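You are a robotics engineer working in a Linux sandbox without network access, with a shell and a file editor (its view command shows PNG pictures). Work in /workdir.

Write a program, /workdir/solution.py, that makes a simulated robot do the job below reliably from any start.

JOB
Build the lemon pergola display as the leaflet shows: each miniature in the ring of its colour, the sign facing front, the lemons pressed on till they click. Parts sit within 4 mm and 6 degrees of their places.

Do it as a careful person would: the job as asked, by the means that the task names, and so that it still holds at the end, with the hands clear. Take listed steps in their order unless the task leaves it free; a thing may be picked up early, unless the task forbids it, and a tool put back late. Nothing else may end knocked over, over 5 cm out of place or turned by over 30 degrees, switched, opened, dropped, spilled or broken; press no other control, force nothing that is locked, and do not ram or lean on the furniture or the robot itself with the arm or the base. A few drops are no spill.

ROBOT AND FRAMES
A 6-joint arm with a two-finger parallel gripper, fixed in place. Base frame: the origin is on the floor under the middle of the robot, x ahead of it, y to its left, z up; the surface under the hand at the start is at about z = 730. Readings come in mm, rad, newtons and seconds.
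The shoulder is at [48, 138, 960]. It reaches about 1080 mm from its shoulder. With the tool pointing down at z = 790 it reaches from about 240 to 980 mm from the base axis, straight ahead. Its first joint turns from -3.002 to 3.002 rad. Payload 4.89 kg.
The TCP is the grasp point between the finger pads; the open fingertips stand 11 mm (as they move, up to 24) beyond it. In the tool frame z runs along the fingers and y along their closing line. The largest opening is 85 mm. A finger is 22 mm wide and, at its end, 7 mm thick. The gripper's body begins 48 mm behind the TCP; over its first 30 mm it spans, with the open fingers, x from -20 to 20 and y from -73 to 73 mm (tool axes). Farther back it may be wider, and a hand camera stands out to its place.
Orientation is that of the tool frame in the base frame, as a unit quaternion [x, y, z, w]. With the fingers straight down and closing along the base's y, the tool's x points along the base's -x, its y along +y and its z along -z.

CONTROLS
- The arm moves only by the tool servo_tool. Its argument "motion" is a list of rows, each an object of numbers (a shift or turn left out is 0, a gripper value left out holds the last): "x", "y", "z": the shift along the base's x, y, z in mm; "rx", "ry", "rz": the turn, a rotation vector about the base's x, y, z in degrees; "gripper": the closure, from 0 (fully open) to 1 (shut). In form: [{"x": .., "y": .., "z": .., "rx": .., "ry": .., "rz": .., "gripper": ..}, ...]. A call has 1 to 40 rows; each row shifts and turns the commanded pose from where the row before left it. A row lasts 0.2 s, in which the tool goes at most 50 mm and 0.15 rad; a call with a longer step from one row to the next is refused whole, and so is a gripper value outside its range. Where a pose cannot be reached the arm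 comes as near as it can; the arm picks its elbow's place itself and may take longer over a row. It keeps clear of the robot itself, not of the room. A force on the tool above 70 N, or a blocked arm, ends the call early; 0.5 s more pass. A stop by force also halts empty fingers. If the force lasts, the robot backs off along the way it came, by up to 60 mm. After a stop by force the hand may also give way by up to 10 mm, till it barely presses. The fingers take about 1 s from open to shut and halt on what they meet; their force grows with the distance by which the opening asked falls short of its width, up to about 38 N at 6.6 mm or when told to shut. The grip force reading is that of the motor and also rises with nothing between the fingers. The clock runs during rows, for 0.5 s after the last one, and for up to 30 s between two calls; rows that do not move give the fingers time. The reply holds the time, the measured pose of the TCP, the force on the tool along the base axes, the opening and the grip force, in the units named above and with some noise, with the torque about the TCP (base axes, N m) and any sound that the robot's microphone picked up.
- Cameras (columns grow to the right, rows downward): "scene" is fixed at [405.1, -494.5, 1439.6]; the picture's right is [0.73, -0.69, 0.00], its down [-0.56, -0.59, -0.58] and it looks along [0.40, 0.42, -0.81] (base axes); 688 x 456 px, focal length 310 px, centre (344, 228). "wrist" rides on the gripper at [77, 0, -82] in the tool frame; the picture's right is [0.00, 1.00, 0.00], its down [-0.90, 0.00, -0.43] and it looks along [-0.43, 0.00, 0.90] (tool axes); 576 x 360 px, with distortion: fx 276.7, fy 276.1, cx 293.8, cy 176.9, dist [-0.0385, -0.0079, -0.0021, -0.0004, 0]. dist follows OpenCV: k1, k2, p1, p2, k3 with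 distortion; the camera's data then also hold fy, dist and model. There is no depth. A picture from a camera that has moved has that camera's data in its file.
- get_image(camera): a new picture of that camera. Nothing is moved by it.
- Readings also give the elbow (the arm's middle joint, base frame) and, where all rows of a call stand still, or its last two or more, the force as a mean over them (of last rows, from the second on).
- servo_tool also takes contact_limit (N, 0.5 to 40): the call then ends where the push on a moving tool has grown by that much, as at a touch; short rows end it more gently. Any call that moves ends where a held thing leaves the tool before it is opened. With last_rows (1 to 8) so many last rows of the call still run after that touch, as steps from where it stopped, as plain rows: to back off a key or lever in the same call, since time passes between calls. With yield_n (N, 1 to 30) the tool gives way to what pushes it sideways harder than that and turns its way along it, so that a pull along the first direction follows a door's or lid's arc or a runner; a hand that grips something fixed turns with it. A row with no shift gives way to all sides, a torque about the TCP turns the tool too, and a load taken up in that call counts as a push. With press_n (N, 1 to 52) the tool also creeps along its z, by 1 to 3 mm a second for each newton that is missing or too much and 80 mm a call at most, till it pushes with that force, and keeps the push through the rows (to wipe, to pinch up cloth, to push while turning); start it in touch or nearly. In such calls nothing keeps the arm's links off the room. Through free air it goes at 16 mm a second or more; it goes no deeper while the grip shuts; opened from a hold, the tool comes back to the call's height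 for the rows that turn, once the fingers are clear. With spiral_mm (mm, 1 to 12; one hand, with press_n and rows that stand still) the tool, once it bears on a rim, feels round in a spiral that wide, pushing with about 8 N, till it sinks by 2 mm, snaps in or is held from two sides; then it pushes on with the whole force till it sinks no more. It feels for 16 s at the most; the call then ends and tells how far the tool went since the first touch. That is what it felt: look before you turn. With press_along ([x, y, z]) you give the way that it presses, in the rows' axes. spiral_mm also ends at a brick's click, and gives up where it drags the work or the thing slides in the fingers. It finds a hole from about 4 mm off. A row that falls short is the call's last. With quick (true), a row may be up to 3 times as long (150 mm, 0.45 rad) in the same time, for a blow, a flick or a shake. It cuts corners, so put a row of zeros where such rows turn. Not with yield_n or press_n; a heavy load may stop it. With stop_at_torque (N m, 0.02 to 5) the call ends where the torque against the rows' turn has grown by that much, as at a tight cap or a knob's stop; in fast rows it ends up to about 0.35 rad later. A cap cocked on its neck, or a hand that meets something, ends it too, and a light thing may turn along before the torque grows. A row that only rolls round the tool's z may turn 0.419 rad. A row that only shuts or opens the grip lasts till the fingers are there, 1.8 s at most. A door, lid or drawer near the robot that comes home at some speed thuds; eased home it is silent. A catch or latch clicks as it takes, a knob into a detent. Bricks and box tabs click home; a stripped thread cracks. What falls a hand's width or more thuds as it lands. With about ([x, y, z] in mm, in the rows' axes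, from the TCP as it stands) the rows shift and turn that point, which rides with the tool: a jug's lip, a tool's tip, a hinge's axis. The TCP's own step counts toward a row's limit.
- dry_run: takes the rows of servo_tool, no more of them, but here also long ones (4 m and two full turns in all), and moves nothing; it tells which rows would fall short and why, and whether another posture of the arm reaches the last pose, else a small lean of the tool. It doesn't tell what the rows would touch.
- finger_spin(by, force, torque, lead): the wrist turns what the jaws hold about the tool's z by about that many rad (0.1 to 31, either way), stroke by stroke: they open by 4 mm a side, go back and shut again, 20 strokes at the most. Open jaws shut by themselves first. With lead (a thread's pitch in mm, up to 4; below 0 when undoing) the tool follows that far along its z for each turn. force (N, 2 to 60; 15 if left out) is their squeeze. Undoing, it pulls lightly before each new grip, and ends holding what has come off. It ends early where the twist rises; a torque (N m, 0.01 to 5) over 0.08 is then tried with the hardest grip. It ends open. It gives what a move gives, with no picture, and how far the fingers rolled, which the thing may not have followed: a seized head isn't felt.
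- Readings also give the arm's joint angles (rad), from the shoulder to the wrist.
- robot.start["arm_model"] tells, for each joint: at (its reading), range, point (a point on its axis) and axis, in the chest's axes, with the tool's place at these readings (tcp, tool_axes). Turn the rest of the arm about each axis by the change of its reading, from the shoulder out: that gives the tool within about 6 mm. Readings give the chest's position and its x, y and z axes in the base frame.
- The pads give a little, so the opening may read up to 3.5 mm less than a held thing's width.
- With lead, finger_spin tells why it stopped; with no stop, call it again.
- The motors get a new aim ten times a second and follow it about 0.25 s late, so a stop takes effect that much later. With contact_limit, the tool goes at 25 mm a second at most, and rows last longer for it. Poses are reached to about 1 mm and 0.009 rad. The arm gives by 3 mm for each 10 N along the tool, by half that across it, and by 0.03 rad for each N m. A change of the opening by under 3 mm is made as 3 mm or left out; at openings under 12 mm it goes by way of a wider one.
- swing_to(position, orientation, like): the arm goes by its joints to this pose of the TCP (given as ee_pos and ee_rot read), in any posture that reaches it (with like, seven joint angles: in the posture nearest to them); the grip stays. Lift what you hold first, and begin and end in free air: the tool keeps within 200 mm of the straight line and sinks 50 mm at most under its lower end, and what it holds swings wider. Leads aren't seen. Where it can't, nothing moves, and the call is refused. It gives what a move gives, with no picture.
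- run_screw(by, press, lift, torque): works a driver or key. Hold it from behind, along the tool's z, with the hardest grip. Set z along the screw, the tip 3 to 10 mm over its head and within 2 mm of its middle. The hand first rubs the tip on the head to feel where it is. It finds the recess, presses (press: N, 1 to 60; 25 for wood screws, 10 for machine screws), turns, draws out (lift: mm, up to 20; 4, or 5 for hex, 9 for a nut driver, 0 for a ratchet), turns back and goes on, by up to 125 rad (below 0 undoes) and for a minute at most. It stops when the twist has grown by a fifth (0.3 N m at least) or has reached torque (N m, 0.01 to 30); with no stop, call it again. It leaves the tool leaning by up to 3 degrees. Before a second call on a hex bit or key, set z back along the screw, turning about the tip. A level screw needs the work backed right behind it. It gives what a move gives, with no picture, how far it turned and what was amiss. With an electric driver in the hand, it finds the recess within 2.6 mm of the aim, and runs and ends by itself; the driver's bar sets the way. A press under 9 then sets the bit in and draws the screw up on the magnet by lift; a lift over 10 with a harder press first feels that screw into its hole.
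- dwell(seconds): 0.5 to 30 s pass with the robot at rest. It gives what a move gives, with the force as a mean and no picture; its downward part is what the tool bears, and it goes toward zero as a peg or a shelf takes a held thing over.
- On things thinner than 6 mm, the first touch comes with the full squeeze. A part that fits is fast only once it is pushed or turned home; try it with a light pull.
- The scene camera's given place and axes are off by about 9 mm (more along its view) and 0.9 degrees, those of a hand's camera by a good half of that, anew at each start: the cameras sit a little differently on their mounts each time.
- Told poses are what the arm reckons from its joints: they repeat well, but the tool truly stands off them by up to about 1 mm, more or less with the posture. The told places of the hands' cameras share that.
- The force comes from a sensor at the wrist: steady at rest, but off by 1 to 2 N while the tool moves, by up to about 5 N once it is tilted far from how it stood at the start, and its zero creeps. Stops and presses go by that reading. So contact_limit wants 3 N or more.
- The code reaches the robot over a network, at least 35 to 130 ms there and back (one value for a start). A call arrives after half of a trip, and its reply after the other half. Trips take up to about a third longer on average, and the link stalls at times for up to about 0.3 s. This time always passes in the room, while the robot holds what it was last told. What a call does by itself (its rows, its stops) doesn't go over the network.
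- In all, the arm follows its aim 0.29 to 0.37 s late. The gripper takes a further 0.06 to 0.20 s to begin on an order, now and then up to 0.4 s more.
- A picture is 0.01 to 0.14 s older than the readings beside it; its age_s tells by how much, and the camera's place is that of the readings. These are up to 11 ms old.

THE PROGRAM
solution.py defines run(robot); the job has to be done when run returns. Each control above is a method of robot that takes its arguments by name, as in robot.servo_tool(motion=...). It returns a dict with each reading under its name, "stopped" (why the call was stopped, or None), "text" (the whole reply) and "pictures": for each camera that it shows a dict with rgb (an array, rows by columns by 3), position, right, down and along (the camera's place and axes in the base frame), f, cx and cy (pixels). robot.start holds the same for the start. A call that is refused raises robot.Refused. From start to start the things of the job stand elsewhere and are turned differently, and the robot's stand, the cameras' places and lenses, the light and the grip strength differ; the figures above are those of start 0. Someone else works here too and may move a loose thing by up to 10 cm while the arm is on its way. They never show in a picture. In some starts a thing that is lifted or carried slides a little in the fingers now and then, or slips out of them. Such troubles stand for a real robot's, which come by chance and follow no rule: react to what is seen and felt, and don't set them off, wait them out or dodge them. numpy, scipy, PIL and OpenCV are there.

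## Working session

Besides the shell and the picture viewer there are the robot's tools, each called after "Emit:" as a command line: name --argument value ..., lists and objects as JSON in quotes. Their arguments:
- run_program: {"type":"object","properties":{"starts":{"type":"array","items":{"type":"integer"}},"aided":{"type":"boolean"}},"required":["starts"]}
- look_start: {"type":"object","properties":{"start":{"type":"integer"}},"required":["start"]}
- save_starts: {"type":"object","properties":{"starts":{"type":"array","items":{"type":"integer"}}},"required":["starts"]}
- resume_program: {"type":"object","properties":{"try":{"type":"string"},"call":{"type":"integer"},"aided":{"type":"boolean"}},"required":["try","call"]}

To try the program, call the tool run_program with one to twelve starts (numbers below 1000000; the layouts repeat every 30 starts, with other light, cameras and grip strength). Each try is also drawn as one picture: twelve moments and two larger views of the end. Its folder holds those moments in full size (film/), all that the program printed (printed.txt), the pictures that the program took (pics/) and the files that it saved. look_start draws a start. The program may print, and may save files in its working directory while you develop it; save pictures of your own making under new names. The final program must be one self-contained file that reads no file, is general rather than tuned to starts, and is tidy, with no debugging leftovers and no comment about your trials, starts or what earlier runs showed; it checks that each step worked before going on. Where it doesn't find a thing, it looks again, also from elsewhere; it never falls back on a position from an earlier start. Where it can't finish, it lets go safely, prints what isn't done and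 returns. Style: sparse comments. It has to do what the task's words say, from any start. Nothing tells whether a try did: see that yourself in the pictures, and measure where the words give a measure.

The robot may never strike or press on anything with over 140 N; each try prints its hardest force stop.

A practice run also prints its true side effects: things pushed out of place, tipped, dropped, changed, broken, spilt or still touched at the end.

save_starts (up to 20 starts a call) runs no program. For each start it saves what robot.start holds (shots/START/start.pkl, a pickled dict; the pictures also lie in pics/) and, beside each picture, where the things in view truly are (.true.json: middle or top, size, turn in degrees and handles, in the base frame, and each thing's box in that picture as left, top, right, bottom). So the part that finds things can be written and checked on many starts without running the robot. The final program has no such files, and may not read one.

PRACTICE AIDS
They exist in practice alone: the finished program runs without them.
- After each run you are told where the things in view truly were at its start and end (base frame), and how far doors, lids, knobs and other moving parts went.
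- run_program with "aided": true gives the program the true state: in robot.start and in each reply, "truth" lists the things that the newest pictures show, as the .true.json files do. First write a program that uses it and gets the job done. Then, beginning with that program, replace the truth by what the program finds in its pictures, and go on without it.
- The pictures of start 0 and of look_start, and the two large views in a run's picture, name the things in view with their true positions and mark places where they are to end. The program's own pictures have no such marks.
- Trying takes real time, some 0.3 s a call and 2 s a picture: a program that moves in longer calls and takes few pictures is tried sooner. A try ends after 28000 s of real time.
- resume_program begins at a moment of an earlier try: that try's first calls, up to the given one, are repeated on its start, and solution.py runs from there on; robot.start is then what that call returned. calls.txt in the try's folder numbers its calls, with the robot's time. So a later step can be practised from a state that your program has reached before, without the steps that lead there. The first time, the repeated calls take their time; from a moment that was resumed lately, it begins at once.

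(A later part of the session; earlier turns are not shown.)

View /workdir/tmp/a.png

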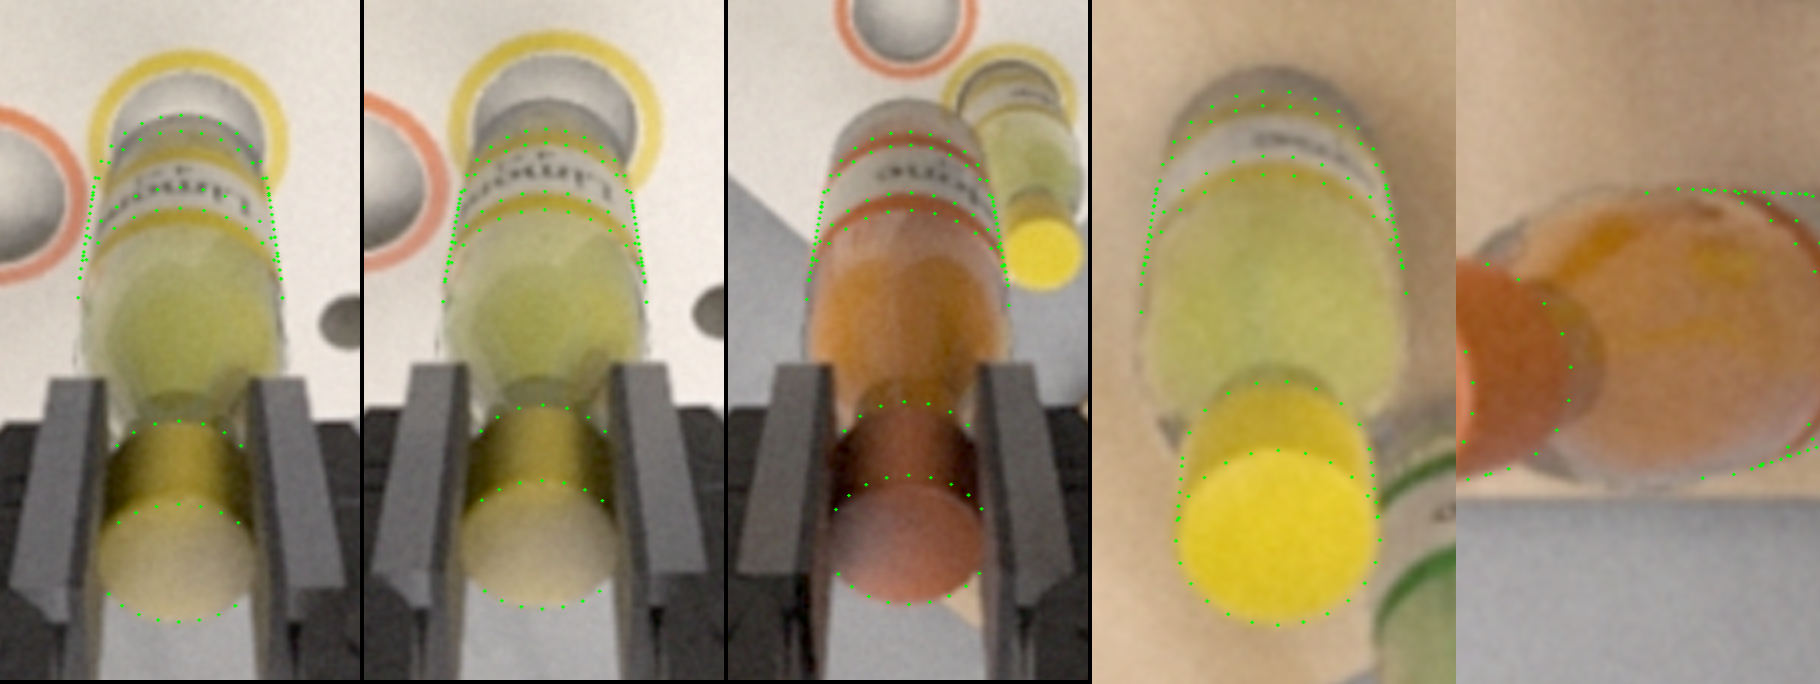

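```bash
cd /workdir && wc -l src/*.py && cat src/a_base.py src/b_shapes.py
```

```text
  151 src/a_base.py
  188 src/b_shapes.py
  241 src/c_view.py
  262 src/d_find.py
  141 src/e_arm.py
   97 src/f_plan.py
  205 src/g_bench.py
  219 src/h_build.py
   73 src/z_dev.py
 1577 total
"""Builds the lemon pergola display: miniatures, sign, posts, beams, rafters, lemons.

Parts are found by fitting their outlines to the hand camera's pictures. Lengths are in mm,
angles in degrees unless they are joint angles, and poses are 4 x 4 matrices.
"""
import copy
from functools import cached_property, lru_cache
from itertools import product

import cv2
import numpy as np
from scipy import ndimage
from scipy.interpolate import PchipInterpolator
from scipy.optimize import least_squares, linear_sum_assignment
from scipy.spatial.transform import Rotation

X, Y, Z = np.eye(3)
inv, norm = np.linalg.inv, np.linalg.norm


class Trouble(Exception):
    """A step did not work out."""


# ---------------------------------------------------------------- geometry

def shift(x=0.0, y=0.0, z=0.0):
    T = np.eye(4)
    T[:3, 3] = x, y, z
    return T


def twist(v):
    T = shift(*v[:3])
    T[:3, :3] = cv2.Rodrigues(np.array(v[3:6], float))[0]
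    return T


def turn(axis, degrees):
    return twist(np.r_[0, 0, 0, np.radians(degrees) * np.asarray(axis)])


def rotvec(T):
    return Rotation.from_matrix(T[:3, :3]).as_rotvec()


def placed(T, point):
    T = T.copy()
    T[:3, 3] = point
    return T


def apply(T, points):
    return np.asarray(points, float) @ T[:3, :3].T + T[:3, 3]


def unit(v):
    return v / np.maximum(norm(v, axis=-1, keepdims=True), 1e-9)


def heading(v):
    return np.degrees(np.arctan2(v[1], v[0]))


def angle(a, b):
    return np.degrees(np.arccos(np.clip(unit(a) @ unit(b), -1, 1)))


def swing(a, b):
    """The smallest turn that takes direction a to b."""
    return turn(unit(np.cross(a, b)), angle(a, b))


def downward(yaw=0.0, pitch=0.0):
    """The tool pointing down, its camera looking towards yaw, its fingers pitched that way."""
    return turn(Z, yaw) @ turn(Y, 180 - pitch)


def box(x0, x1, y0, y1, z0, z1):
    return shift((x0 + x1) / 2, (y0 + y1) / 2, (z0 + z1) / 2), np.abs([x1 - x0, y1 - y0, z1 - z0]) / 2


def moved(T, boxes):
    return [(T @ B, half) for B, half in boxes]


def local(boxes, points):
    frames = np.array([B for B, _ in boxes])
    return (points[None] - frames[:, None, :3, 3]) @ frames[:, :3, :3], np.array([h for _, h in boxes])[:, None]


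def distance_table(boxes, points):
    inside, half = local(boxes, points)
    out = np.abs(inside) - half
    return norm(np.maximum(out, 0), axis=2) + np.minimum(out.max(2), 0)


def distances(boxes, points):
    """Signed distance of each point from the nearest box."""
    return distance_table(boxes, points).min(0) if boxes else np.full(len(points), np.inf)


def boxes_near(boxes, centre, radius):
    return [b for b, d in zip(boxes, distance_table(boxes, centre[None])) if d < radius] if boxes else []


def gap(boxes, points, horizon=40.0):
    """The least distance between a cloud of points and the boxes, up to the horizon."""
    centre = points.mean(0)
    near = boxes_near(boxes, centre, norm(points - centre, axis=1).max() + horizon)
    return min(horizon, distances(near, points).min())


def hidden(boxes, points, eye, grow=0.0):
    """Which points a box hides from the eye."""
    if not boxes:
        return np.zeros(len(points), bool)
    inside, half = local(boxes, np.vstack([points, eye]))
    start, ray = inside[:, :-1], inside[:, -1:] - inside[:, :-1] + 1e-9
    a, b = (-half - grow - start) / ray, (half + grow - start) / ray
    return (np.maximum(np.minimum(a, b).max(2), 0) < np.minimum(np.maximum(a, b).min(2), 1)).any(0)


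def skin(boxes, step):
    """Points all over the faces of the boxes."""
    clouds = []
    for B, half in boxes:
        grid = np.stack(np.meshgrid(*[np.linspace(-h, h, int(2 * h / step) + 2) for h in half]), -1).reshape(-1, 3)
        clouds.append(apply(B, grid[(np.abs(grid) > half - 1e-6).any(1)]))
    return np.vstack(clouds)


def line(a, b, step=5.0):
    a, b = np.array(a, float), np.array(b, float)
    n = max(2, int(norm(b - a) / step))
    return a + np.linspace(0, 1, n + 2)[1:-1, None] * (b - a), np.tile(unit(b - a), (n, 1))


def circle(x, y, z, r, n):
    a = np.arange(n) * 2 * np.pi / n
    return np.c_[x + r * np.cos(a), y + r * np.sin(a), z + 0 * a], np.c_[-np.sin(a), np.cos(a), 0 * a]


def loop(corners, step=5.0):
    return [line(a, b, step) for a, b in zip(corners, corners[1:] + corners[:1])]


def joined(edges):
    return np.vstack([e[0] for e in edges]), np.vstack([e[1] for e in edges])


# ---------------------------------------------------------------- the kit

class Shape:
    """What all shapes have; the parts of the kit get the rest from describe."""

    def __init__(self, name, boxes, points):
        self.name, self.boxes, self.skin = name, boxes, points
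        self.size, self.middle = np.ptp(points, axis=0), (points.min(0) + points.max(0)) / 2

    def describe(self, marks, likely, wobble, flips=()):
        """marks: colours and points that show them; likely: the least merit of a true find;
        wobble: the doubt in a rough guess at its turn; flips: turns that leave it looking much the same."""
        self.marks, self.likely, self.wobble, self.flips = marks, likely, wobble, flips


class Block(Shape):
    """A shape with flat faces: boxes for its body, and its edges as points with tangents."""

    def __init__(self, name, boxes, edges):
        super().__init__(name, boxes, skin(boxes, max(7, boxes[0][1].max() / 20)))
        self.points, self.tangents = joined(edges)

    def outline(self, eye):
        seen = ~hidden(self.boxes, self.points, eye, -0.05)
        return self.points[seen], self.tangents[seen]


class Turned(Shape):
    """A shape that is round about its z: its profile as (z, radius), the stretches of it
    that have a clear outline, the spacing of points on that, and its rims."""

    def __init__(self, name, profile, flanks, pitch, rims, boxes):
        self.flanks, self.pitch = np.concatenate([np.arange(a, b, pitch / 12) for a, b in flanks]), pitch
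        self.z, self.r = np.array(profile, float).T
        self.rims = joined([circle(0, 0, z, r, n) for z, r, n in rims])
        levels = np.linspace(0, self.z[-1], int(self.z[-1] / 6) + 2)
        super().__init__(name, boxes, np.vstack([circle(0, 0, z, self.radius(z), 12)[0] for z in levels]))

    def radius(self, z):
        return np.interp(z, self.z, self.r, left=0, right=0)

    def outline(self, eye):
        z = self.flanks
        r, slope = self.radius(z), self.radius(z + 0.5) - self.radius(z - 0.5)
        cosine = (r - slope * (z - eye[2])) / max(norm(eye[:2]), 0.1)
        z, r, slope, cosine = (v[np.abs(cosine) < 1] for v in (z, r, slope, cosine))
        spaced = np.diff(np.floor((z + np.abs(np.diff(r * cosine, prepend=0)).cumsum()) / self.pitch), prepend=-1) > 0
        z, r, slope, cosine = (np.tile(v[spaced], 2) for v in (z, r, slope, cosine))
        a = np.arctan2(eye[1], eye[0]) + np.arccos(cosine) * np.repeat([1, -1], len(z) // 2)
        flank = np.c_[r * np.cos(a), r * np.sin(a), z]
        along = unit(np.cross(np.c_[np.cos(a), np.sin(a), -slope], eye - flank))
        points, tangents = joined([(flank, along), self.rims])
        ray = points[:, None] + np.geomspace(1, 90, 20)[:, None] * unit(eye - points)[:, None]
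        seen = (np.hypot(ray[..., 0], ray[..., 1]) > self.radius(ray[..., 2]) - 0.15).all(1)
        return points[seen], tangents[seen]


def curve(profile):
    z, r = np.array(profile, float).T
    fine = np.linspace(z[0], z[-1], 90)
    return np.c_[fine, PchipInterpolator(z, r)(fine)]


def notched_bar(name, length, width, height, notches, gap, depth, side, extra=()):
    """A bar along x with notches in its top (side 1) or its bottom (side -1)."""
    x, y, top = length / 2, width / 2, side * height / 2
    floor = top - side * depth
    cuts = [-x] + [n + s * gap / 2 for n in notches for s in (-1, 1)] + [x]
    boxes = [box(-x, x, -y, y, -top, floor)]
    edges = loop([(-x, -y, -top), (x, -y, -top), (x, y, -top), (-x, y, -top)]) + list(extra)
    for a, b in zip(cuts[::2], cuts[1::2]):
        boxes.append(box(a, b, -y, y, -top, top))
        edges += loop([(a, -y, top), (b, -y, top), (b, y, top), (a, y, top)], 4)
    for s in (-y, y):
        edges += [line((e, s, -top), (e, s, top), 4) for e in (-x, x)]
        for a, b in zip(cuts[1:-1:2], cuts[2::2]):
            edges += [line((a, s, top), (a, s, floor)), line((a, s, floor), (b, s, floor)),
                      line((b, s, floor), (b, s, top))]
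    return Block(name, boxes, edges)


PLINTH_HEIGHT, TRAY_HEIGHT = 28.0, 8.0
RINGS = [(x, 5.0) for x in (-86, -43, 0, 43, 86)]
HOLES = [(x, y) for y in (-55.0, 55.0) for x in (-110.0, 110.0)]
NOTCHES = (-72.0, -24.0, 24.0, 72.0)
SLOT_Y = -60.0

# The plinth's frame lies in the middle of its top; its front is towards -y.
PLINTH = Block("plinth", [box(-130, 130, -80, 80, -PLINTH_HEIGHT, 0)],
               loop([(-130.1, -80.1, 0), (130.1, -80.1, 0), (130.1, 80.1, 0), (-130.1, 80.1, 0)], 9)
               + loop([(-65.7, -63, 0), (65.7, -63, 0), (65.7, -57, 0), (-65.7, -57, 0)], 7)
               + [circle(x, y, 0, 20.6, 24) for x, y in RINGS] + [circle(x, y, 0, 7.15, 16) for x, y in HOLES])
BEAM = notched_bar("beam", 269.6, 15.6, 15.6, NOTCHES, 11.0, 6.0, 1,
                   [circle(x, 0, z, 4.1, 10) for x in (-110, 110) for z in (-7.8, 7.8)])
RAFTER = notched_bar("rafter", 169.6, 9.7, 15.6, (-55, 55), 17.0, 6.0, -1)
# The sign stands on its frame's origin; its face is towards -y.
SIGN = Block("sign", [box(-65, 65, -2.6, 2.6, 0, 42)],
             loop([(-65, -2.6, 42), (65, -2.6, 42), (65, 2.6, 42), (-65, 2.6, 42)], 4)
             + [line((x, y, 12), (x, y, 42), 4) for x in (-65, 65) for y in (-2.6, 2.6)])
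BOTTLE = Turned("miniature",
                [(0, 14.9), (15.9, 14.9), (16, 15.2), (49, 15.2), (49.1, 14.9), (60, 14.5), (68, 13), (76, 9.7),
                 (81, 7.6), (88.4, 7.5), (88.5, 8.85), (102, 8.85)],
                [(18, 48), (90, 101)], 2.5,
                [(16, 15.2, 28), (22.5, 15.2, 28), (42.5, 15.2, 28), (49, 15.2, 28), (88.5, 8.85, 20), (102, 8.85, 24)],
                [box(-14, 14, -14, 14, 0, 74), box(-8.8, 8.8, -8.8, 8.8, 74, 102)])
POST = Turned("post", [(0, 6.75), (156, 6.75), (156.1, 3.7), (184, 3.7), (186, 2.2)],
              [(3, 154), (159, 183)], 4.0,
              [(0, 6.75, 20), (156, 6.75, 24), (186, 2.2, 8)],
              [box(-6.7, 6.7, -6.7, 6.7, 0, 156), box(-3.7, 3.7, -3.7, 3.7, 156, 186)])
# A lemon's frame lies in the mouth of its socket.
LEMON = Turned("lemon",
               curve([(0, 7.7), (3, 10), (8, 12.5), (14, 14.3), (20, 14.9), (26, 14), (32, 11.2), (37, 7.3), (40, 3.5),
                      (41, 2.7), (43.3, 2.2), (44.2, 0.8)]),
               [(1, 43)], 2.0, [(0, 7.7, 24), (3, 10, 28), (0, 4, 12)],
               [box(-13.5, 13.5, -13.5, 13.5, 5, 33), box(-7, 7, -7, 7, 0, 42)])

BOTTLE.describe([(None, circle(0, 0, 96, 5, 8)[0])], 0.35, (0.004, 0.004, 0))
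POST.describe([("dark", line((0, 0, 30), (0, 0, 150))[0])], 0.4, (0.06, 0.06, 0))
LEMON.describe([("yellow", np.vstack([circle(0, 0, z, r, 8)[0] for z, r in ((12, 10), (20, 12), (28, 10), (35, 5))])),
                ("green", circle(0, 0, 1, 5, 8)[0])], 0.4, (0.08, 0.08, 0), [turn(Y, 180)])
SIGN.describe([("clay", line((-60, 0, 42), (60, 0, 42))[0])], 0.3, (0.02, 0.005, 0.02))
BEAM.describe([("brown", line(-130 * X, 130 * X)[0])], 0.35, (0.15, 0.05, 0.04), [turn(X, a) for a in (90, 180, 270)])
RAFTER.describe([("oak", line(-80 * X, 80 * X)[0])], 0.42, (0.1, 0.07, 0.05), [turn(X, 180)])


def lid(x0, x1, y0, y1, z, step):
    return loop([(x0, y0, z), (x1, y0, z), (x1, y1, z), (x0, y1, z)], step)


def tray(name, width, depth, fittings):
    """A board on the table, with fittings given as (x0, x1, y0, y1, top)."""
    solids = [(-width / 2, width / 2, -depth / 2, depth / 2, TRAY_HEIGHT)] + fittings
    return Block(name, [box(*s[:4], 0, s[4]) for s in solids], [edge for s in solids for edge in lid(*s, 14)])


PEGS = [(x, -91.0) for x in (-102, -34, 34, 102)]
HOLDER = shift(105.5, -55.5, TRAY_HEIGHT) @ turn(Z, -90)
RACK_TRAY = tray("tray with the rack", 280, 280, [(-124, 124, 84, 116, 28)]
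                 + [(x - 3, x + 3, y - 3, y + 3, 17) for x, y in PEGS])
RAIL_TRAY = tray("tray with the rails", 290, 310,
                 [(-135, 55, y - 4, y + 4, 16) for y in (-25.5, -86)] + [(x - 4, x + 4, 72, 150, 16) for x in (-48, 48)]
                 + [(93, 102, -129, 17, 18), (109, 118, -129, 17, 18)])
# The table's frame lies in the middle of its front edge; walls stand to its right and behind it.
TABLE = Block("table", [box(0, 780, -600, 600, -60, 0)], lid(0, 780, -600, 600, 0, 30))
ROOM = [box(-900, 900, -800, -595, -800, 1200), box(740, 900, -800, 1400, -800, 1200), box(0, 780, 600, 1400, -60, 60)]
SLANT = shift(z=5) @ turn(X, -30)
LEAFLET = Block("leaflet", moved(SLANT, [box(-210, 210, 0, 10, 0, 305)]) + [box(-210, 210, 10, 170, 0, 10)],
                [line(*apply(SLANT, ends), 12) for ends in ([(-210, 0, 0), (210, 0, 0)], [(-210, 0, 0), (-210, 0, 200)],
                                                            [(210, 0, 0), (210, 0, 200)])])


# ---------------------------------------------------------------- the hand

CAMERA_AT = np.array([77.0, 0.0, -82.0])


def fingertip(opening):
    """How far the fingertips stand beyond the TCP."""
    return np.sqrt(56.8 ** 2 - (opening / 2 - 5.4) ** 2) - 32.0


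@lru_cache(maxsize=None)
def hand_boxes(opening):
    """The fingers' pads and links, then the body and its camera, in the tool frame."""
    def link(a, b, half_x, half_y):
        a, b = np.r_[0, a], np.r_[0, b]
        return shift(*(a + b) / 2) @ swing(Z, b - a), np.array([half_x, half_y, norm(b - a) / 2 + 2])

    y, tip = opening / 2, fingertip(opening)
    bend = np.arcsin(37.1 / 56.8) - np.arcsin((y - 5.4) / 56.8) - 0.13
    knuckle = (30.6 + 31.8 * np.cos(bend), -83.4 + 31.8 * np.sin(bend))
    outer, inner = (y + 25.2, tip - 51.4), (y + 7.3, tip - 44.9)
    finger = [box(-11, 11, y, y + 7, tip - 38, tip), box(-8, 8, y + 5, y + 13, tip - 45, tip - 17),
              link((y + 12, tip - 38), outer, 13.5, 7), link(outer, knuckle, 13.5, 7),
              link(inner, (12.7, -76.9), 19.5, 6.5), link(knuckle, (30.6, -83.4), 12, 7)]
    body = [box(-20, 20, -25, 25, -78, -48), box(-36, 36, -38, 38, -190, -72), box(-58, -30, -18, 18, -145, -100),
            box(30, 85, -8, 8, -130, -100),
            (shift(*CAMERA_AT) @ turn(Y, -25.5) @ shift(z=-17), np.array([18.0, 18.0, 18.0]))]
    return finger + moved(turn(Z, 180), finger) + body


@lru_cache(maxsize=None)
def hand_skin(opening):
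    """Clouds of points on the pads, the links and the body, each with the room that it needs."""
    boxes = hand_boxes(opening)
    return [(skin([boxes[0], boxes[6]], 6), 0), (skin(boxes[1:6] + boxes[7:12], 11), 1.5), (skin(boxes[12:], 16), 6)]
```

```bash
cd /workdir && cat src/c_view.py src/d_find.py
```

```text
# ---------------------------------------------------------------- pictures

# hue, its spread, least saturation, range of brightness (the plinth's top is 1)
TINTS = {"yellow": (54, 13, 0.42, (0.3, 9)), "orange": (23, 10, 0.54, (0.55, 9)), "green": (115, 40, 0.3, (0.1, 9)),
         "blue": (220, 25, 0.45, (0.3, 9)), "red": (355, 13, 0.5, (0.35, 9)), "dark": (20, 18, 0.3, (0.02, 0.42)),
         "brown": (17, 12, 0.33, (0.05, 0.72)), "oak": (28, 11, 0.36, (0.1, 1.1)), "clay": (14, 12, 0.28, (0.2, 9))}
COLOURS = ("yellow", "orange", "green", "blue", "red")


class View:
    """A picture of the hand camera, with the tool's pose and the opening when it was taken."""

    def __init__(self, picture, tool, opening, mount, white):
        self.rgb = picture["rgb"]
        axes = np.array([picture["right"], picture["down"], picture["along"]]).T
        self.told = placed(twist(np.r_[0, 0, 0, Rotation.from_matrix(axes).as_rotvec()]), picture["position"])
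        self.tool, self.opening = tool, opening
        self.focal = np.array([picture["f"], picture.get("fy", picture["f"])])
        self.centre = np.array([picture["cx"], picture["cy"]]) - 0.5
        self.dist = np.array(picture.get("dist", np.zeros(5)), float)
        self.size = np.array(self.rgb.shape[1::-1])
        self.fingers = moved(tool, hand_boxes(round(opening))[:12])
        self.smooth = cv2.GaussianBlur(self.rgb.astype(np.float32), (0, 0), 0.7)
        self.smooth *= 128 / max(np.median(self.smooth), 40)
        self.adjust(mount, white)

    def adjust(self, mount, white=None):
        if white is not None:
            balanced = cv2.GaussianBlur((self.rgb / white).astype(np.float32), (0, 0), 0.7)
            self.hsv, self.log, self.tints = cv2.cvtColor(balanced, cv2.COLOR_RGB2HSV), np.log(balanced + 0.04), {}
            self.chroma = balanced @ np.float32([[-260, -130], [480, 130], [-220, 0]])
        self.pose = self.told @ mount
        self.eye = self.pose[:3, 3]

    def moved_to(self, tool):
        """The same camera at another pose of the tool, to tell what it would see."""
        other = copy.copy(self)
        other.pose = tool @ inv(self.tool) @ self.pose
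        other.eye, other.fingers = other.pose[:3, 3], moved(tool, hand_boxes(85)[:12])
        return other

    def project(self, points):
        c = (points - self.eye) @ self.pose[:3, :3]
        depth = np.maximum(c[..., 2], 1.0)
        x, y = c[..., 0] / depth, c[..., 1] / depth
        r = np.minimum(x * x + y * y, 2.5)
        k1, k2, p1, p2, k3 = self.dist
        gain = 1 + r * (k1 + r * (k2 + r * k3))
        bent = np.stack([x * gain + 2 * p1 * x * y + p2 * (r + 2 * x * x),
                         y * gain + 2 * p2 * x * y + p1 * (r + 2 * y * y)], -1)
        return bent * self.focal + self.centre

    def rays(self, pixels):
        flat = (np.asarray(pixels, float).reshape(-1, 1, 2) - self.centre) / self.focal
        return np.c_[cv2.undistortPoints(flat, np.eye(3), self.dist)[:, 0], np.ones(len(flat))] @ self.pose[:3, :3].T

    def on_plane(self, pixels, z):
        rays = self.rays(pixels)
        return self.eye + rays * ((z - self.eye[2]) / np.minimum(rays[:, 2], -0.05))[:, None]

    def inside(self, pixels, margin=4):
        return ((pixels > margin) & (pixels < self.size - 1 - margin)).all(-1)

    def sees(self, points, blockers=()):
        return self.inside(self.project(points)) & ~hidden(self.fingers + list(blockers), points, self.eye, 1.0)

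    @cached_property
    def free(self):
        """1 where the picture shows the room, 0 where it shows the fingers."""
        mask = np.ones(self.size[::-1], np.float32)
        for finger in self.fingers:
            corners = np.clip(self.project(skin([(finger[0], finger[1] + 1)], 999)), -2000, 2000)
            cv2.fillConvexPoly(mask, cv2.convexHull(corners.astype(np.int32)), 0)
        return cv2.erode(mask, np.ones((5, 5)), borderValue=0)

    def tint(self, name):
        """How well each pixel matches a named colour, from 0 to 1."""
        if name not in self.tints:
            hue, spread, saturation, value = TINTS[name]
            h, s, v = np.moveaxis(self.hsv, 2, 0)
            margins = [(spread - np.abs((h - hue + 180) % 360 - 180)) / 5, (s - saturation) / 0.1,
                       (v - value[0]) / 0.06, (value[1] - v) / 0.1]
            self.tints[name] = np.clip(np.min(margins, 0) + 0.5, 0, 1)
        return self.tints[name]

    def normals(self, points, tangents):
        pixels = self.project(points)
        along = unit(self.project(points + 0.2 * tangents) - pixels)
        return pixels, np.stack([-along[..., 1], along[..., 0]], -1)

    def contrast(self, shape, pixels, normals, reach):
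        """The colour gradient across the outline, in steps of half a pixel along the normals."""
        steps = np.arange(-reach - 1, reach + 1.1, 0.5)
        across = pixels[:, None] + steps[:, None] * normals[:, None]
        along = normals[:, None, ::-1] * [1, -1]
        image = self.chroma if shape is LEMON else self.smooth
        colours = sum(sample(image, across + s * along, cv2.INTER_CUBIC) for s in (-1, 0, 1)) / 3
        return steps[1:-1], norm(colours[:, 2:] - colours[:, :-2], axis=2)

    def edges(self, shape, points, tangents, reach):
        """The picture's edge next to each outline point: pixel, normal and weight."""
        pixels, normals = self.normals(points, tangents)
        steps, g = self.contrast(shape, pixels, normals, reach)
        peaks = (g[:, 1:-1] >= g[:, :-2]) & (g[:, 1:-1] > g[:, 2:])
        merit = peaks * np.sqrt(g[:, 1:-1]) * np.exp(-0.7 * (steps[1:-1] / reach) ** 2)
        rows, best = np.arange(len(points)), merit.argmax(1) + 1
        a, b, c = g[rows, best - 1], g[rows, best], g[rows, best + 1]
        offset = steps[best] + np.clip(0.25 * (a - c) / np.minimum(a - 2 * b + c, -1e-6), -0.5, 0.5)
        return pixels + offset[:, None] * normals, normals, peaks.any(1) * b ** 2 / (b ** 2 + 100)


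def sample(image, pixels, how=cv2.INTER_LINEAR):
    pixels = np.clip(pixels, -9, 9999).astype(np.float32)
    return cv2.remap(image, pixels[..., 0], pixels[..., 1], how)


def outline_in(view, shape, T, blockers=()):
    """The outline points of a shape at T that the view shows, in the shape's frame."""
    points, tangents = shape.outline(apply(inv(T), view.eye))
    if not len(points):
        return points, tangents
    ray = unit(apply(inv(T), view.eye) - points)
    seen = view.sees(apply(T, points), blockers) & (np.abs((ray * tangents).sum(1)) < 0.97)
    return points[seen], tangents[seen]


def calibrate(views, T, mount):
    """The camera's true seat on its mount and the plinth's pose, from views of the plinth."""
    x = np.r_[mount[:3, 3], rotvec(mount), T[:3, 3], np.radians(heading(T[:, 0]))]

    def unpack(x):
        for view in views:
            view.adjust(twist(x[:6]))
        return twist(np.r_[x[6:9], 0, 0, x[9]])

    def misfit(x):
        T = unpack(x)
        errors = [((view.project(apply(T, points)) - pixels) * normals).sum(1) * weights
                  for view, points, pixels, normals, weights in matches]
        return np.concatenate(errors + [x[:3] / 8, x[3:6] / 0.015])

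    unpack(x)
    own = [fit(PLINTH, T, [view], (8, 8, 8, 0.02, 0.02, 0.05), scan=12)[0] for view in views]
    for reach in (2, 1.5, 1.5):
        matches = []
        for view, S in zip(views, own):
            points, tangents = outline_in(view, PLINTH, S)
            matches.append((view, points, *view.edges(PLINTH, apply(S, points), tangents @ S[:3, :3].T, reach)))
        if reach == 2:
            x = least_squares(misfit, x, loss="soft_l1", x_scale="jac").x
        x = least_squares(misfit, x, loss="cauchy", f_scale=0.3, x_scale="jac").x
        own = [unpack(x)] * len(views)
    return twist(x[:6]), own[0]


def support(shape, T, views, blockers=()):
    """The share of the visible outline that lies on an edge of the pictures, and its number of points."""
    hits = []
    for view in views:
        points, tangents = outline_in(view, shape, T, blockers)
        if len(points):
            found, _, weights = view.edges(shape, apply(T, points), tangents @ T[:3, :3].T, 2)
            hits.append(weights * np.exp(-((found - view.project(apply(T, points))) ** 2).sum(1) / 1.5))
    hits = np.concatenate(hits + [np.zeros(0)])
    return hits.sum() / (len(hits) + 3), len(hits)


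def tinted(views, points, name, blockers=()):
    """The share of the points that show a colour."""
    values = [sample(view.tint(name), view.project(points)[None])[0][view.sees(points, blockers)] for view in views]
    values = np.concatenate(values + [np.zeros(0)])
    return values.mean() if len(values) else 0.0


def motion_of(view, points, centre, normals):
    """How far each point's picture moves along its normal for a small shift and turn about the centre."""
    pixels = view.project(points)
    by_shift = np.stack([((view.project(points + 0.1 * e) - pixels) * normals).sum(1) for e in (X, Y, Z)], 1) / 0.1
    return np.c_[by_shift, np.cross(points - centre, by_shift)]


def fit(shape, T, views, slack, scan=0.0, blockers=(), frame=None):
    """Moves a shape from T onto the pictures' edges; gives the pose and its support.

    slack is the doubt in T as three shifts and three turns (rad) in the given frame, by default
    the base's axes at the shape's origin. With scan, so many mm around T are searched first.
    """
    F = shift(*T[:3, 3]) if frame is None else frame
    axes, slack = F[:3, :3], np.maximum(slack, 1e-5)
    to_base = np.kron(np.eye(2), axes)
    state = np.zeros(6)

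    def pose():
        return F @ twist(state) @ inv(F) @ T

    def outlines():
        S = pose()
        for view in views:
            points, tangents = outline_in(view, shape, S, blockers)
            if len(points):
                yield view, apply(S, points), tangents @ S[:3, :3].T

    if scan:
        steps, tables = [], []
        for view, points, tangents in outlines():
            pixels, normals = view.normals(points, tangents)
            steps.append(motion_of(view, points, F[:3, 3], normals) @ to_base)
            g = view.contrast(shape, pixels, normals, 40)[1]
            g = ndimage.maximum_filter1d(g / (g + 15), 3, axis=1)
            tables.append(g - ndimage.uniform_filter1d(g, 21, axis=1))
        if steps:
            steps, tables = np.vstack(steps), np.vstack(tables)
            rows, rng = np.arange(len(steps)), np.random.default_rng(0)
            spread = slack * scan / slack[:3].max()
            pool = np.zeros((1, 6))
            for width, count in ((1, 4000), (0.3, 1500), (0.1, 800)):
                trials = pool[rng.integers(len(pool), size=count)] + rng.uniform(-1, 1, (count, 6)) * spread * width
                pool = np.vstack([pool, trials])
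                cells = np.clip(np.rint(2 * pool @ steps.T + 81), 0, tables.shape[1] - 1).astype(int)
                merit = tables[rows, cells].mean(1) - 0.002 * ((pool / spread) ** 2).sum(1)
                pool = pool[np.argsort(-merit)[:12]]
            state = pool[0]
    for reach in (3, 2.5, 2, 1.5, 1.5):
        rows, errors, weights = [], [], []
        for view, points, tangents in outlines():
            found, normals, weight = view.edges(shape, points, tangents, reach)
            rows.append(motion_of(view, points, apply(F, state[:3]), normals) @ to_base)
            errors.append(((found - view.project(points)) * normals).sum(1))
            weights.append(weight)
        if not rows:
            return T, 0.0
        J, errors, weights = np.vstack(rows), np.concatenate(errors), np.concatenate(weights)
        step = np.zeros(6)
        for _ in range(4):
            w = weights / (1 + ((errors - J @ step) / (reach / 3)) ** 2)
            step = np.linalg.solve(J.T @ (w[:, None] * J) + np.diag(slack ** -2.0),
                                   J.T @ (w * errors) - state / slack ** 2)
        state = state + step
    return pose(), support(shape, pose(), views, blockers)[0]


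# ---------------------------------------------------------------- finding things

class Thing:
    """A shape at a pose; miniatures also have a colour."""

    def __init__(self, shape, pose, colour=None):
        self.shape, self.pose, self.colour = shape, pose, colour

    @property
    def boxes(self):
        return moved(self.pose, self.shape.boxes)

    @property
    def middle(self):
        return apply(self.pose, self.shape.middle)

    def __str__(self):
        return f"{self.colour} {self.shape.name}" if self.colour else self.shape.name


def boxes_of(things):
    return [b for thing in things for b in thing.boxes]


class Ground:
    """A grid over a rectangle of the table, on which pictures are laid out flat."""

    def __init__(self, low, high, step):
        self.step, self.pixels = step, {}
        self.xy = np.stack(np.meshgrid(*[np.arange(a, b, step) for a, b in zip(low, high)], indexing="ij"), -1)

    def flat(self, view, image, z):
        if (view, z) not in self.pixels:
            self.pixels[view, z] = view.project(np.dstack([self.xy, np.full(self.xy.shape[:2], z)])).astype(np.float32)
        return sample(image, self.pixels[view, z])

    def blend(self, views, image_of, z, sharpness=4, least=1e-6):
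        """The mean of the views' images on the plane at z; near and steep views count most."""
        total, weight = 0, least
        for view in views:
            height = view.eye[2] - z
            w = (300 * height / (((self.xy - view.eye[:2]) ** 2).sum(2) + height ** 2)) ** sharpness
            w = (w * self.flat(view, view.free, z)).astype(np.float32)[..., None]
            total, weight = total + w * np.atleast_3d(self.flat(view, image_of(view), z)), weight + w
        return np.squeeze(total / weight)

    def votes(self, views, tint, z):
        return self.blend(views, lambda view: view.tint(tint), z, 1, 0.3)

    def disc(self, outer, inner=-1.0):
        n = int(outer / self.step) + 1
        r = np.hypot(*np.mgrid[-n:n + 1, -n:n + 1]) * self.step
        kernel = ((r <= outer) & (r > inner)).astype(np.float32)
        return kernel / kernel.sum()

    def peaks(self, merit, apart, count, least):
        tops = np.argwhere((merit == ndimage.maximum_filter(merit, int(2 * apart / self.step) + 1)) & (merit > least))
        return sorted(map(tuple, tops), key=lambda top: -merit[top])[:count]

    def spots(self, image, radius, count, least, z):
        """The places of round bright spots."""
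        merit = (cv2.filter2D(image, -1, self.disc(radius))
                 - 0.5 * cv2.filter2D(image, -1, self.disc(2.8 * radius, 2 * radius)))
        return [shift(*self.xy[top], z) for top in self.peaks(merit, 1.2 * radius, count, least)]

    def patches(self, image, inner, outer, yaws, count, apart, z):
        """The poses at which the rectangle inner is brighter than the rest of the rectangle outer."""
        n = int(np.hypot(*np.abs(outer).reshape(2, 2).max(1)) / self.step) + 2
        grid = np.moveaxis(np.mgrid[-n:n + 1, -n:n + 1], 0, -1) * self.step
        best, best_yaw = np.zeros(image.shape), np.zeros(image.shape)
        for yaw in yaws:
            x, y = np.moveaxis(grid @ turn(Z, yaw)[:2, :2], -1, 0)
            a, b = (np.clip(np.min([x - r[0], r[1] - x, y - r[2], r[3] - y], 0) / self.step + 0.5, 0, 1)
                    for r in (inner, outer))
            merit = cv2.filter2D(image.astype(np.float32), -1, a / a.sum() - (b - a) / (b - a).sum())
            best_yaw[merit > best] = yaw
            best = np.maximum(best, merit)
        return [shift(*self.xy[top], z) @ turn(Z, best_yaw[top]) for top in self.peaks(best, apart, count, 1e-3)]


def nearest_views(views, shape, T, count=4, blockers=()):
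    points = apply(T, shape.skin[::len(shape.skin) // 30 + 1])
    merits = [view.sees(points, blockers).mean() / norm(view.eye - points.mean(0)) for view in views]
    return [views[k] for k in np.argsort(merits)[::-1][:count] if merits[k] > 0]


def find_plinth(view, z):
    """The plinth's pose in one view, from its row of rings, its holes and its slot."""
    ground = Ground(view.eye[:2] - [350, 600], view.eye[:2] + [600, 600], 2.0)
    pale = ground.flat(view, view.smooth.min(2), z)
    shown = cv2.erode(ground.flat(view, view.free, z), np.ones((5, 5)))

    def darker(inner, outer):
        return np.clip(cv2.filter2D(pale, -1, outer) / (cv2.filter2D(pale, -1, inner) + 5) - 1, -0.3, 0.6) * shown

    ring = np.minimum(darker(ground.disc(20.6, 16), ground.disc(27, 22)), darker(ground.disc(20.6, 16), ground.disc(12)))
    spot = darker(ground.disc(5), ground.disc(14, 9))
    ring, spot = cv2.dilate(ring, np.ones((3, 3))), cv2.dilate(spot, np.ones((5, 5)))
    marks = [(ring, p, 2) for p in RINGS] + [(spot, p, 1) for p in HOLES]
    marks += [(spot, (x, SLOT_Y), 1) for x in (-50, -25, 0, 25, 50)]
    best = (-np.inf, None)
    for yaw in range(0, 360, 3):
        R = turn(Z, yaw)
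        merit = sum(weight * np.roll(image, -np.rint(R[:2, :2] @ p / ground.step).astype(int), (0, 1))
                    for image, p, weight in marks)
        if merit.max() > best[0]:
            best = merit.max(), shift(*ground.xy[np.unravel_index(merit.argmax(), merit.shape)], z) @ R
    return fit(PLINTH, best[1], [view], (6, 6, 6, 0.01, 0.01, 0.05), scan=8)


def find_fixtures(views, near, z):
    """The table, the leaflet and the two trays, for the bench around the point near."""
    ground = Ground(near[:2] - [400, 800], near[:2] + [520, 800], 4.0)
    image = ground.blend(views, lambda view: view.log, z)
    across, along = (norm(np.gradient(image, axis=k), axis=2) for k in (0, 1))
    x = ground.xy[:, 0, 0]
    front = x[(np.quantile(across[:, 70:-70], 0.3, axis=1) * (x < near[0])).argmax()]
    sides = np.quantile(along[(x > front + 10) & (x < front + 400)], 0.3, axis=0)
    middle = ground.xy[0, (sides[:-300] + sides[300:]).argmax() + 150, 1]
    table = fit(TABLE, shift(front, middle, z), views, (6, 6, 0.1, 0, 0, 0.01), scan=8)[0]
    top = (ground.xy[..., 0] > front) & (np.abs(ground.xy[..., 1] - middle) < 595)
    back = top & (ground.xy[..., 0] > front + 300) & (norm(ground.xy - near[:2], axis=2) > 160)

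    def best(shape, seeds):
        fits = [fit(shape, T, nearest_views(views, shape, T), (14, 14, 0.1, 0, 0, 0.04), scan=28) for T in seeds]
        T, merit = max(fits, key=lambda f: f[1], default=(None, 0))
        if merit < 0.3:
            raise Trouble(f"the {shape.name} is not to be seen")
        return Thing(shape, T)

    pale, warm = image.min(2), image[..., 0] - image[..., 2]
    edges = ground.patches(back * np.maximum(pale - np.median(pale[back]), 0), (-208, 208, 8, 24), (-232, 232, -16, 24),
                           range(-130, -49, 2), 10, 16, z)
    boards = ground.patches(top * np.clip(warm - np.median(warm[top]), 0, 0.25), (-142, 142, -148, 148),
                            (-165, 165, -170, 170), range(0, 180, 5), 3, 120, z)
    boards = [T @ turn(Z, a) for T in boards for a in range(0, 360, 90)]
    return Thing(TABLE, table), best(LEAFLET, edges), best(RACK_TRAY, boards), best(RAIL_TRAY, boards)


def resting(shape, place, R, boxes):
    """The pose of a shape turned by R with its middle over place, let down onto the boxes along place's x."""
    points = apply(R, shape.skin - shape.middle)
    along = np.linspace(-0.9, 0.9, 41) * points[:, 0].max() * (0.3 if shape is LEMON else 1)
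    levels = np.arange(-1, 45, 2.0)
    probes = apply(place, [(x, 0, z) for x in along for z in levels])
    heights = ((distances(boxes, probes) < 0).reshape(len(along), -1) * (levels + 1)).max(1)
    slopes = np.linspace(-0.2, 0.2, 41) * (shape is not LEMON)
    centres = (heights - slopes[:, None] * along).max(1)
    k = (centres + np.abs(slopes)).argmin()
    return place @ shift(z=centres[k] - points[:, 2].min()) @ turn(Y, -np.degrees(slopes[k])) @ R @ shift(*-shape.middle)


def merit_of(thing, views, blockers):
    """How well the views bear out a thing: its outline's support, weighed by its colours."""
    colours = [tinted(views, apply(thing.pose, points), tint or thing.colour, blockers)
               for tint, points in thing.shape.marks]
    bonus = 0.1 * sum(colours[1:])
    return (support(thing.shape, thing.pose, views, blockers)[0] + bonus) * np.clip(2 * colours[0] - 0.5, 0.1, 1)


def refit(thing, views, blockers=(), scan=0.0, doubt=1.0):
    """The thing moved onto the views' edges; doubt scales how far it may go."""
    shape = thing.shape
    prone = isinstance(shape, Turned) and thing.pose[2, 2] < 0.9
    slack = np.r_[6.0, 6.0, 6.0, (0.15, 0.1, 0) if prone else shape.wobble] * doubt
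    T = fit(shape, thing.pose, views, slack, scan, blockers, placed(thing.pose, thing.middle))[0]
    return Thing(shape, T, thing.colour)


def turned_over(thing):
    """The other ways in which a thing could lie in the same room."""
    about = thing.pose @ shift(*thing.shape.middle)
    return [Thing(thing.shape, about @ R @ shift(*-thing.shape.middle), thing.colour) for R in thing.shape.flips]


def identify(guesses, views, blockers, scan):
    """The best of several guesses at one thing, fitted, and its merit."""
    def ranked(things):
        return sorted(((merit_of(thing, views, blockers), thing) for thing in things), key=lambda r: -r[0])

    fits = ranked([refit(guess, views, blockers, scan) for guess in guesses])
    flips = [refit(other, views, blockers, min(scan, 3.0)) for other in turned_over(fits[0][1])]
    return ranked([fits[0][1]] + flips)[0][::-1]


def ways_to_rest(shape, place, boxes):
    """The poses in which a beam, a rafter or a lemon may rest at a place."""
    if shape is LEMON:
        return [place @ shift(z=TRAY_HEIGHT)] + [resting(shape, place @ turn(Z, yaw), turn(Y, 90), boxes)
                                                 for yaw in range(0, 360, 30)]
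    return [resting(shape, place, turn(X, roll), boxes) for roll in {BEAM: (0, 30, -30), RAFTER: (0, 90)}.get(shape, ())]


def guesses_for(shape, colour, ground, views, fixtures):
    """Where parts of a kind may be: for each spot, the ways in which one could rest there."""
    z, boxes = fixtures[0].pose[2, 3], boxes_of(fixtures[2:])
    upright, prone = np.eye(4), turn(Y, 90)

    def bars(length, width, count):
        ridges = []
        for height in (12, 28):
            dark = -ground.blend(views, lambda view: view.log[..., 2], z + height)
            ridge = cv2.morphologyEx(dark, cv2.MORPH_TOPHAT, (ground.disc(22) > 0).astype(np.uint8))
            ridges.append(np.minimum(ridge, 0.8) * ground.votes(views, shape.marks[0][0], z + height))
        x, y = length / 2, width / 2
        return ground.patches(np.sqrt(np.mean(ridges, 0)), (-x, x, -y, y), (-x - 30, x + 30, -y - 4, y + 4),
                              range(0, 180, 2), count, 8, z)

    if shape is BOTTLE:
        for T in ground.spots(ground.votes(views, colour, z + 106), 7, 2, 0.3, z):
            yield [resting(shape, T, upright, boxes)]
        for T in ground.spots(ground.votes(views, colour, z + 19), 7, 3, 0.4, z):
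            yield [resting(shape, T @ turn(Z, yaw) @ shift(x=-44), prone, boxes) for yaw in range(0, 360, 15)]
    elif shape is POST:
        column = np.min([ground.votes(views, "dark", z + h) for h in (55, 100, 145)], 0)
        for T in ground.spots(column, 5, 7, 0.2, z):
            yield [T @ shift(z=TRAY_HEIGHT)]
        for T in bars(156, 14, 6):
            yield [resting(shape, T @ turn(Z, yaw) @ shift(x=15), prone, boxes) for yaw in (0, 180)]
    elif shape is LEMON:
        for T in ground.spots(ground.votes(views, "yellow", z + 21), 12, 9, 0.3, z):
            yield ways_to_rest(shape, T, boxes)
    elif shape is SIGN:
        yield [fixtures[3].pose @ HOLDER]
        for T in ground.patches(ground.votes(views, "clay", z + 46), (-65, 65, -3, 3), (-85, 85, -9, 9),
                                range(0, 180, 3), 3, 10, z):
            yield [resting(shape, T, upright, boxes)]
    else:
        for T in bars(shape.size[0], 17, 6 if shape is BEAM else 16):
            yield ways_to_rest(shape, T, boxes)


def overlaps(thing, boxes):
    core = apply(thing.pose, thing.shape.middle + 0.6 * (thing.shape.skin - thing.shape.middle))
    return (distances(boxes, core) < 0).mean() > 0.08


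def find_parts(wanted, views, fixtures, others):
    """Looks for the wanted parts, given as (shape, colour); gives those that it finds."""
    table = fixtures[0].pose[:3, 3]
    ground = Ground(table[:2] - [30, 600], table[:2] + [640, 600], 2.0)
    candidates, known = [], boxes_of(others)
    for shape, colour in dict.fromkeys(wanted):
        count = wanted.count((shape, colour))
        for poses in guesses_for(shape, colour, ground, views, fixtures):
            if count and distances(known, apply(poses[0], shape.middle)[None])[0] > 1:
                near = nearest_views(views, shape, poses[0], 4, known)
                thing, merit = identify([Thing(shape, T, colour) for T in poses], near, known, 9.0)
                candidates.append((merit - shape.likely, thing))
                thing.merit = merit  # DEV
                if merit > shape.likely + 0.2 and not overlaps(thing, known):
                    known, count = known + thing.boxes, count - 1
    found, wanted = [], list(wanted)
    for margin, thing in sorted(candidates, key=lambda c: -c[0]):
        if margin > 0 and (thing.shape, thing.colour) in wanted and not overlaps(thing, boxes_of([*fixtures, *others, *found])):
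            found.append(thing)
            wanted.remove((thing.shape, thing.colour))
        elif DEBUG and margin>-.08: print('   rej', thing, thing.middle.round(), round(heading(thing.pose[:,0])), round(thing.merit, 2))  # DEV
    return found
DEBUG=False  # DEV
```

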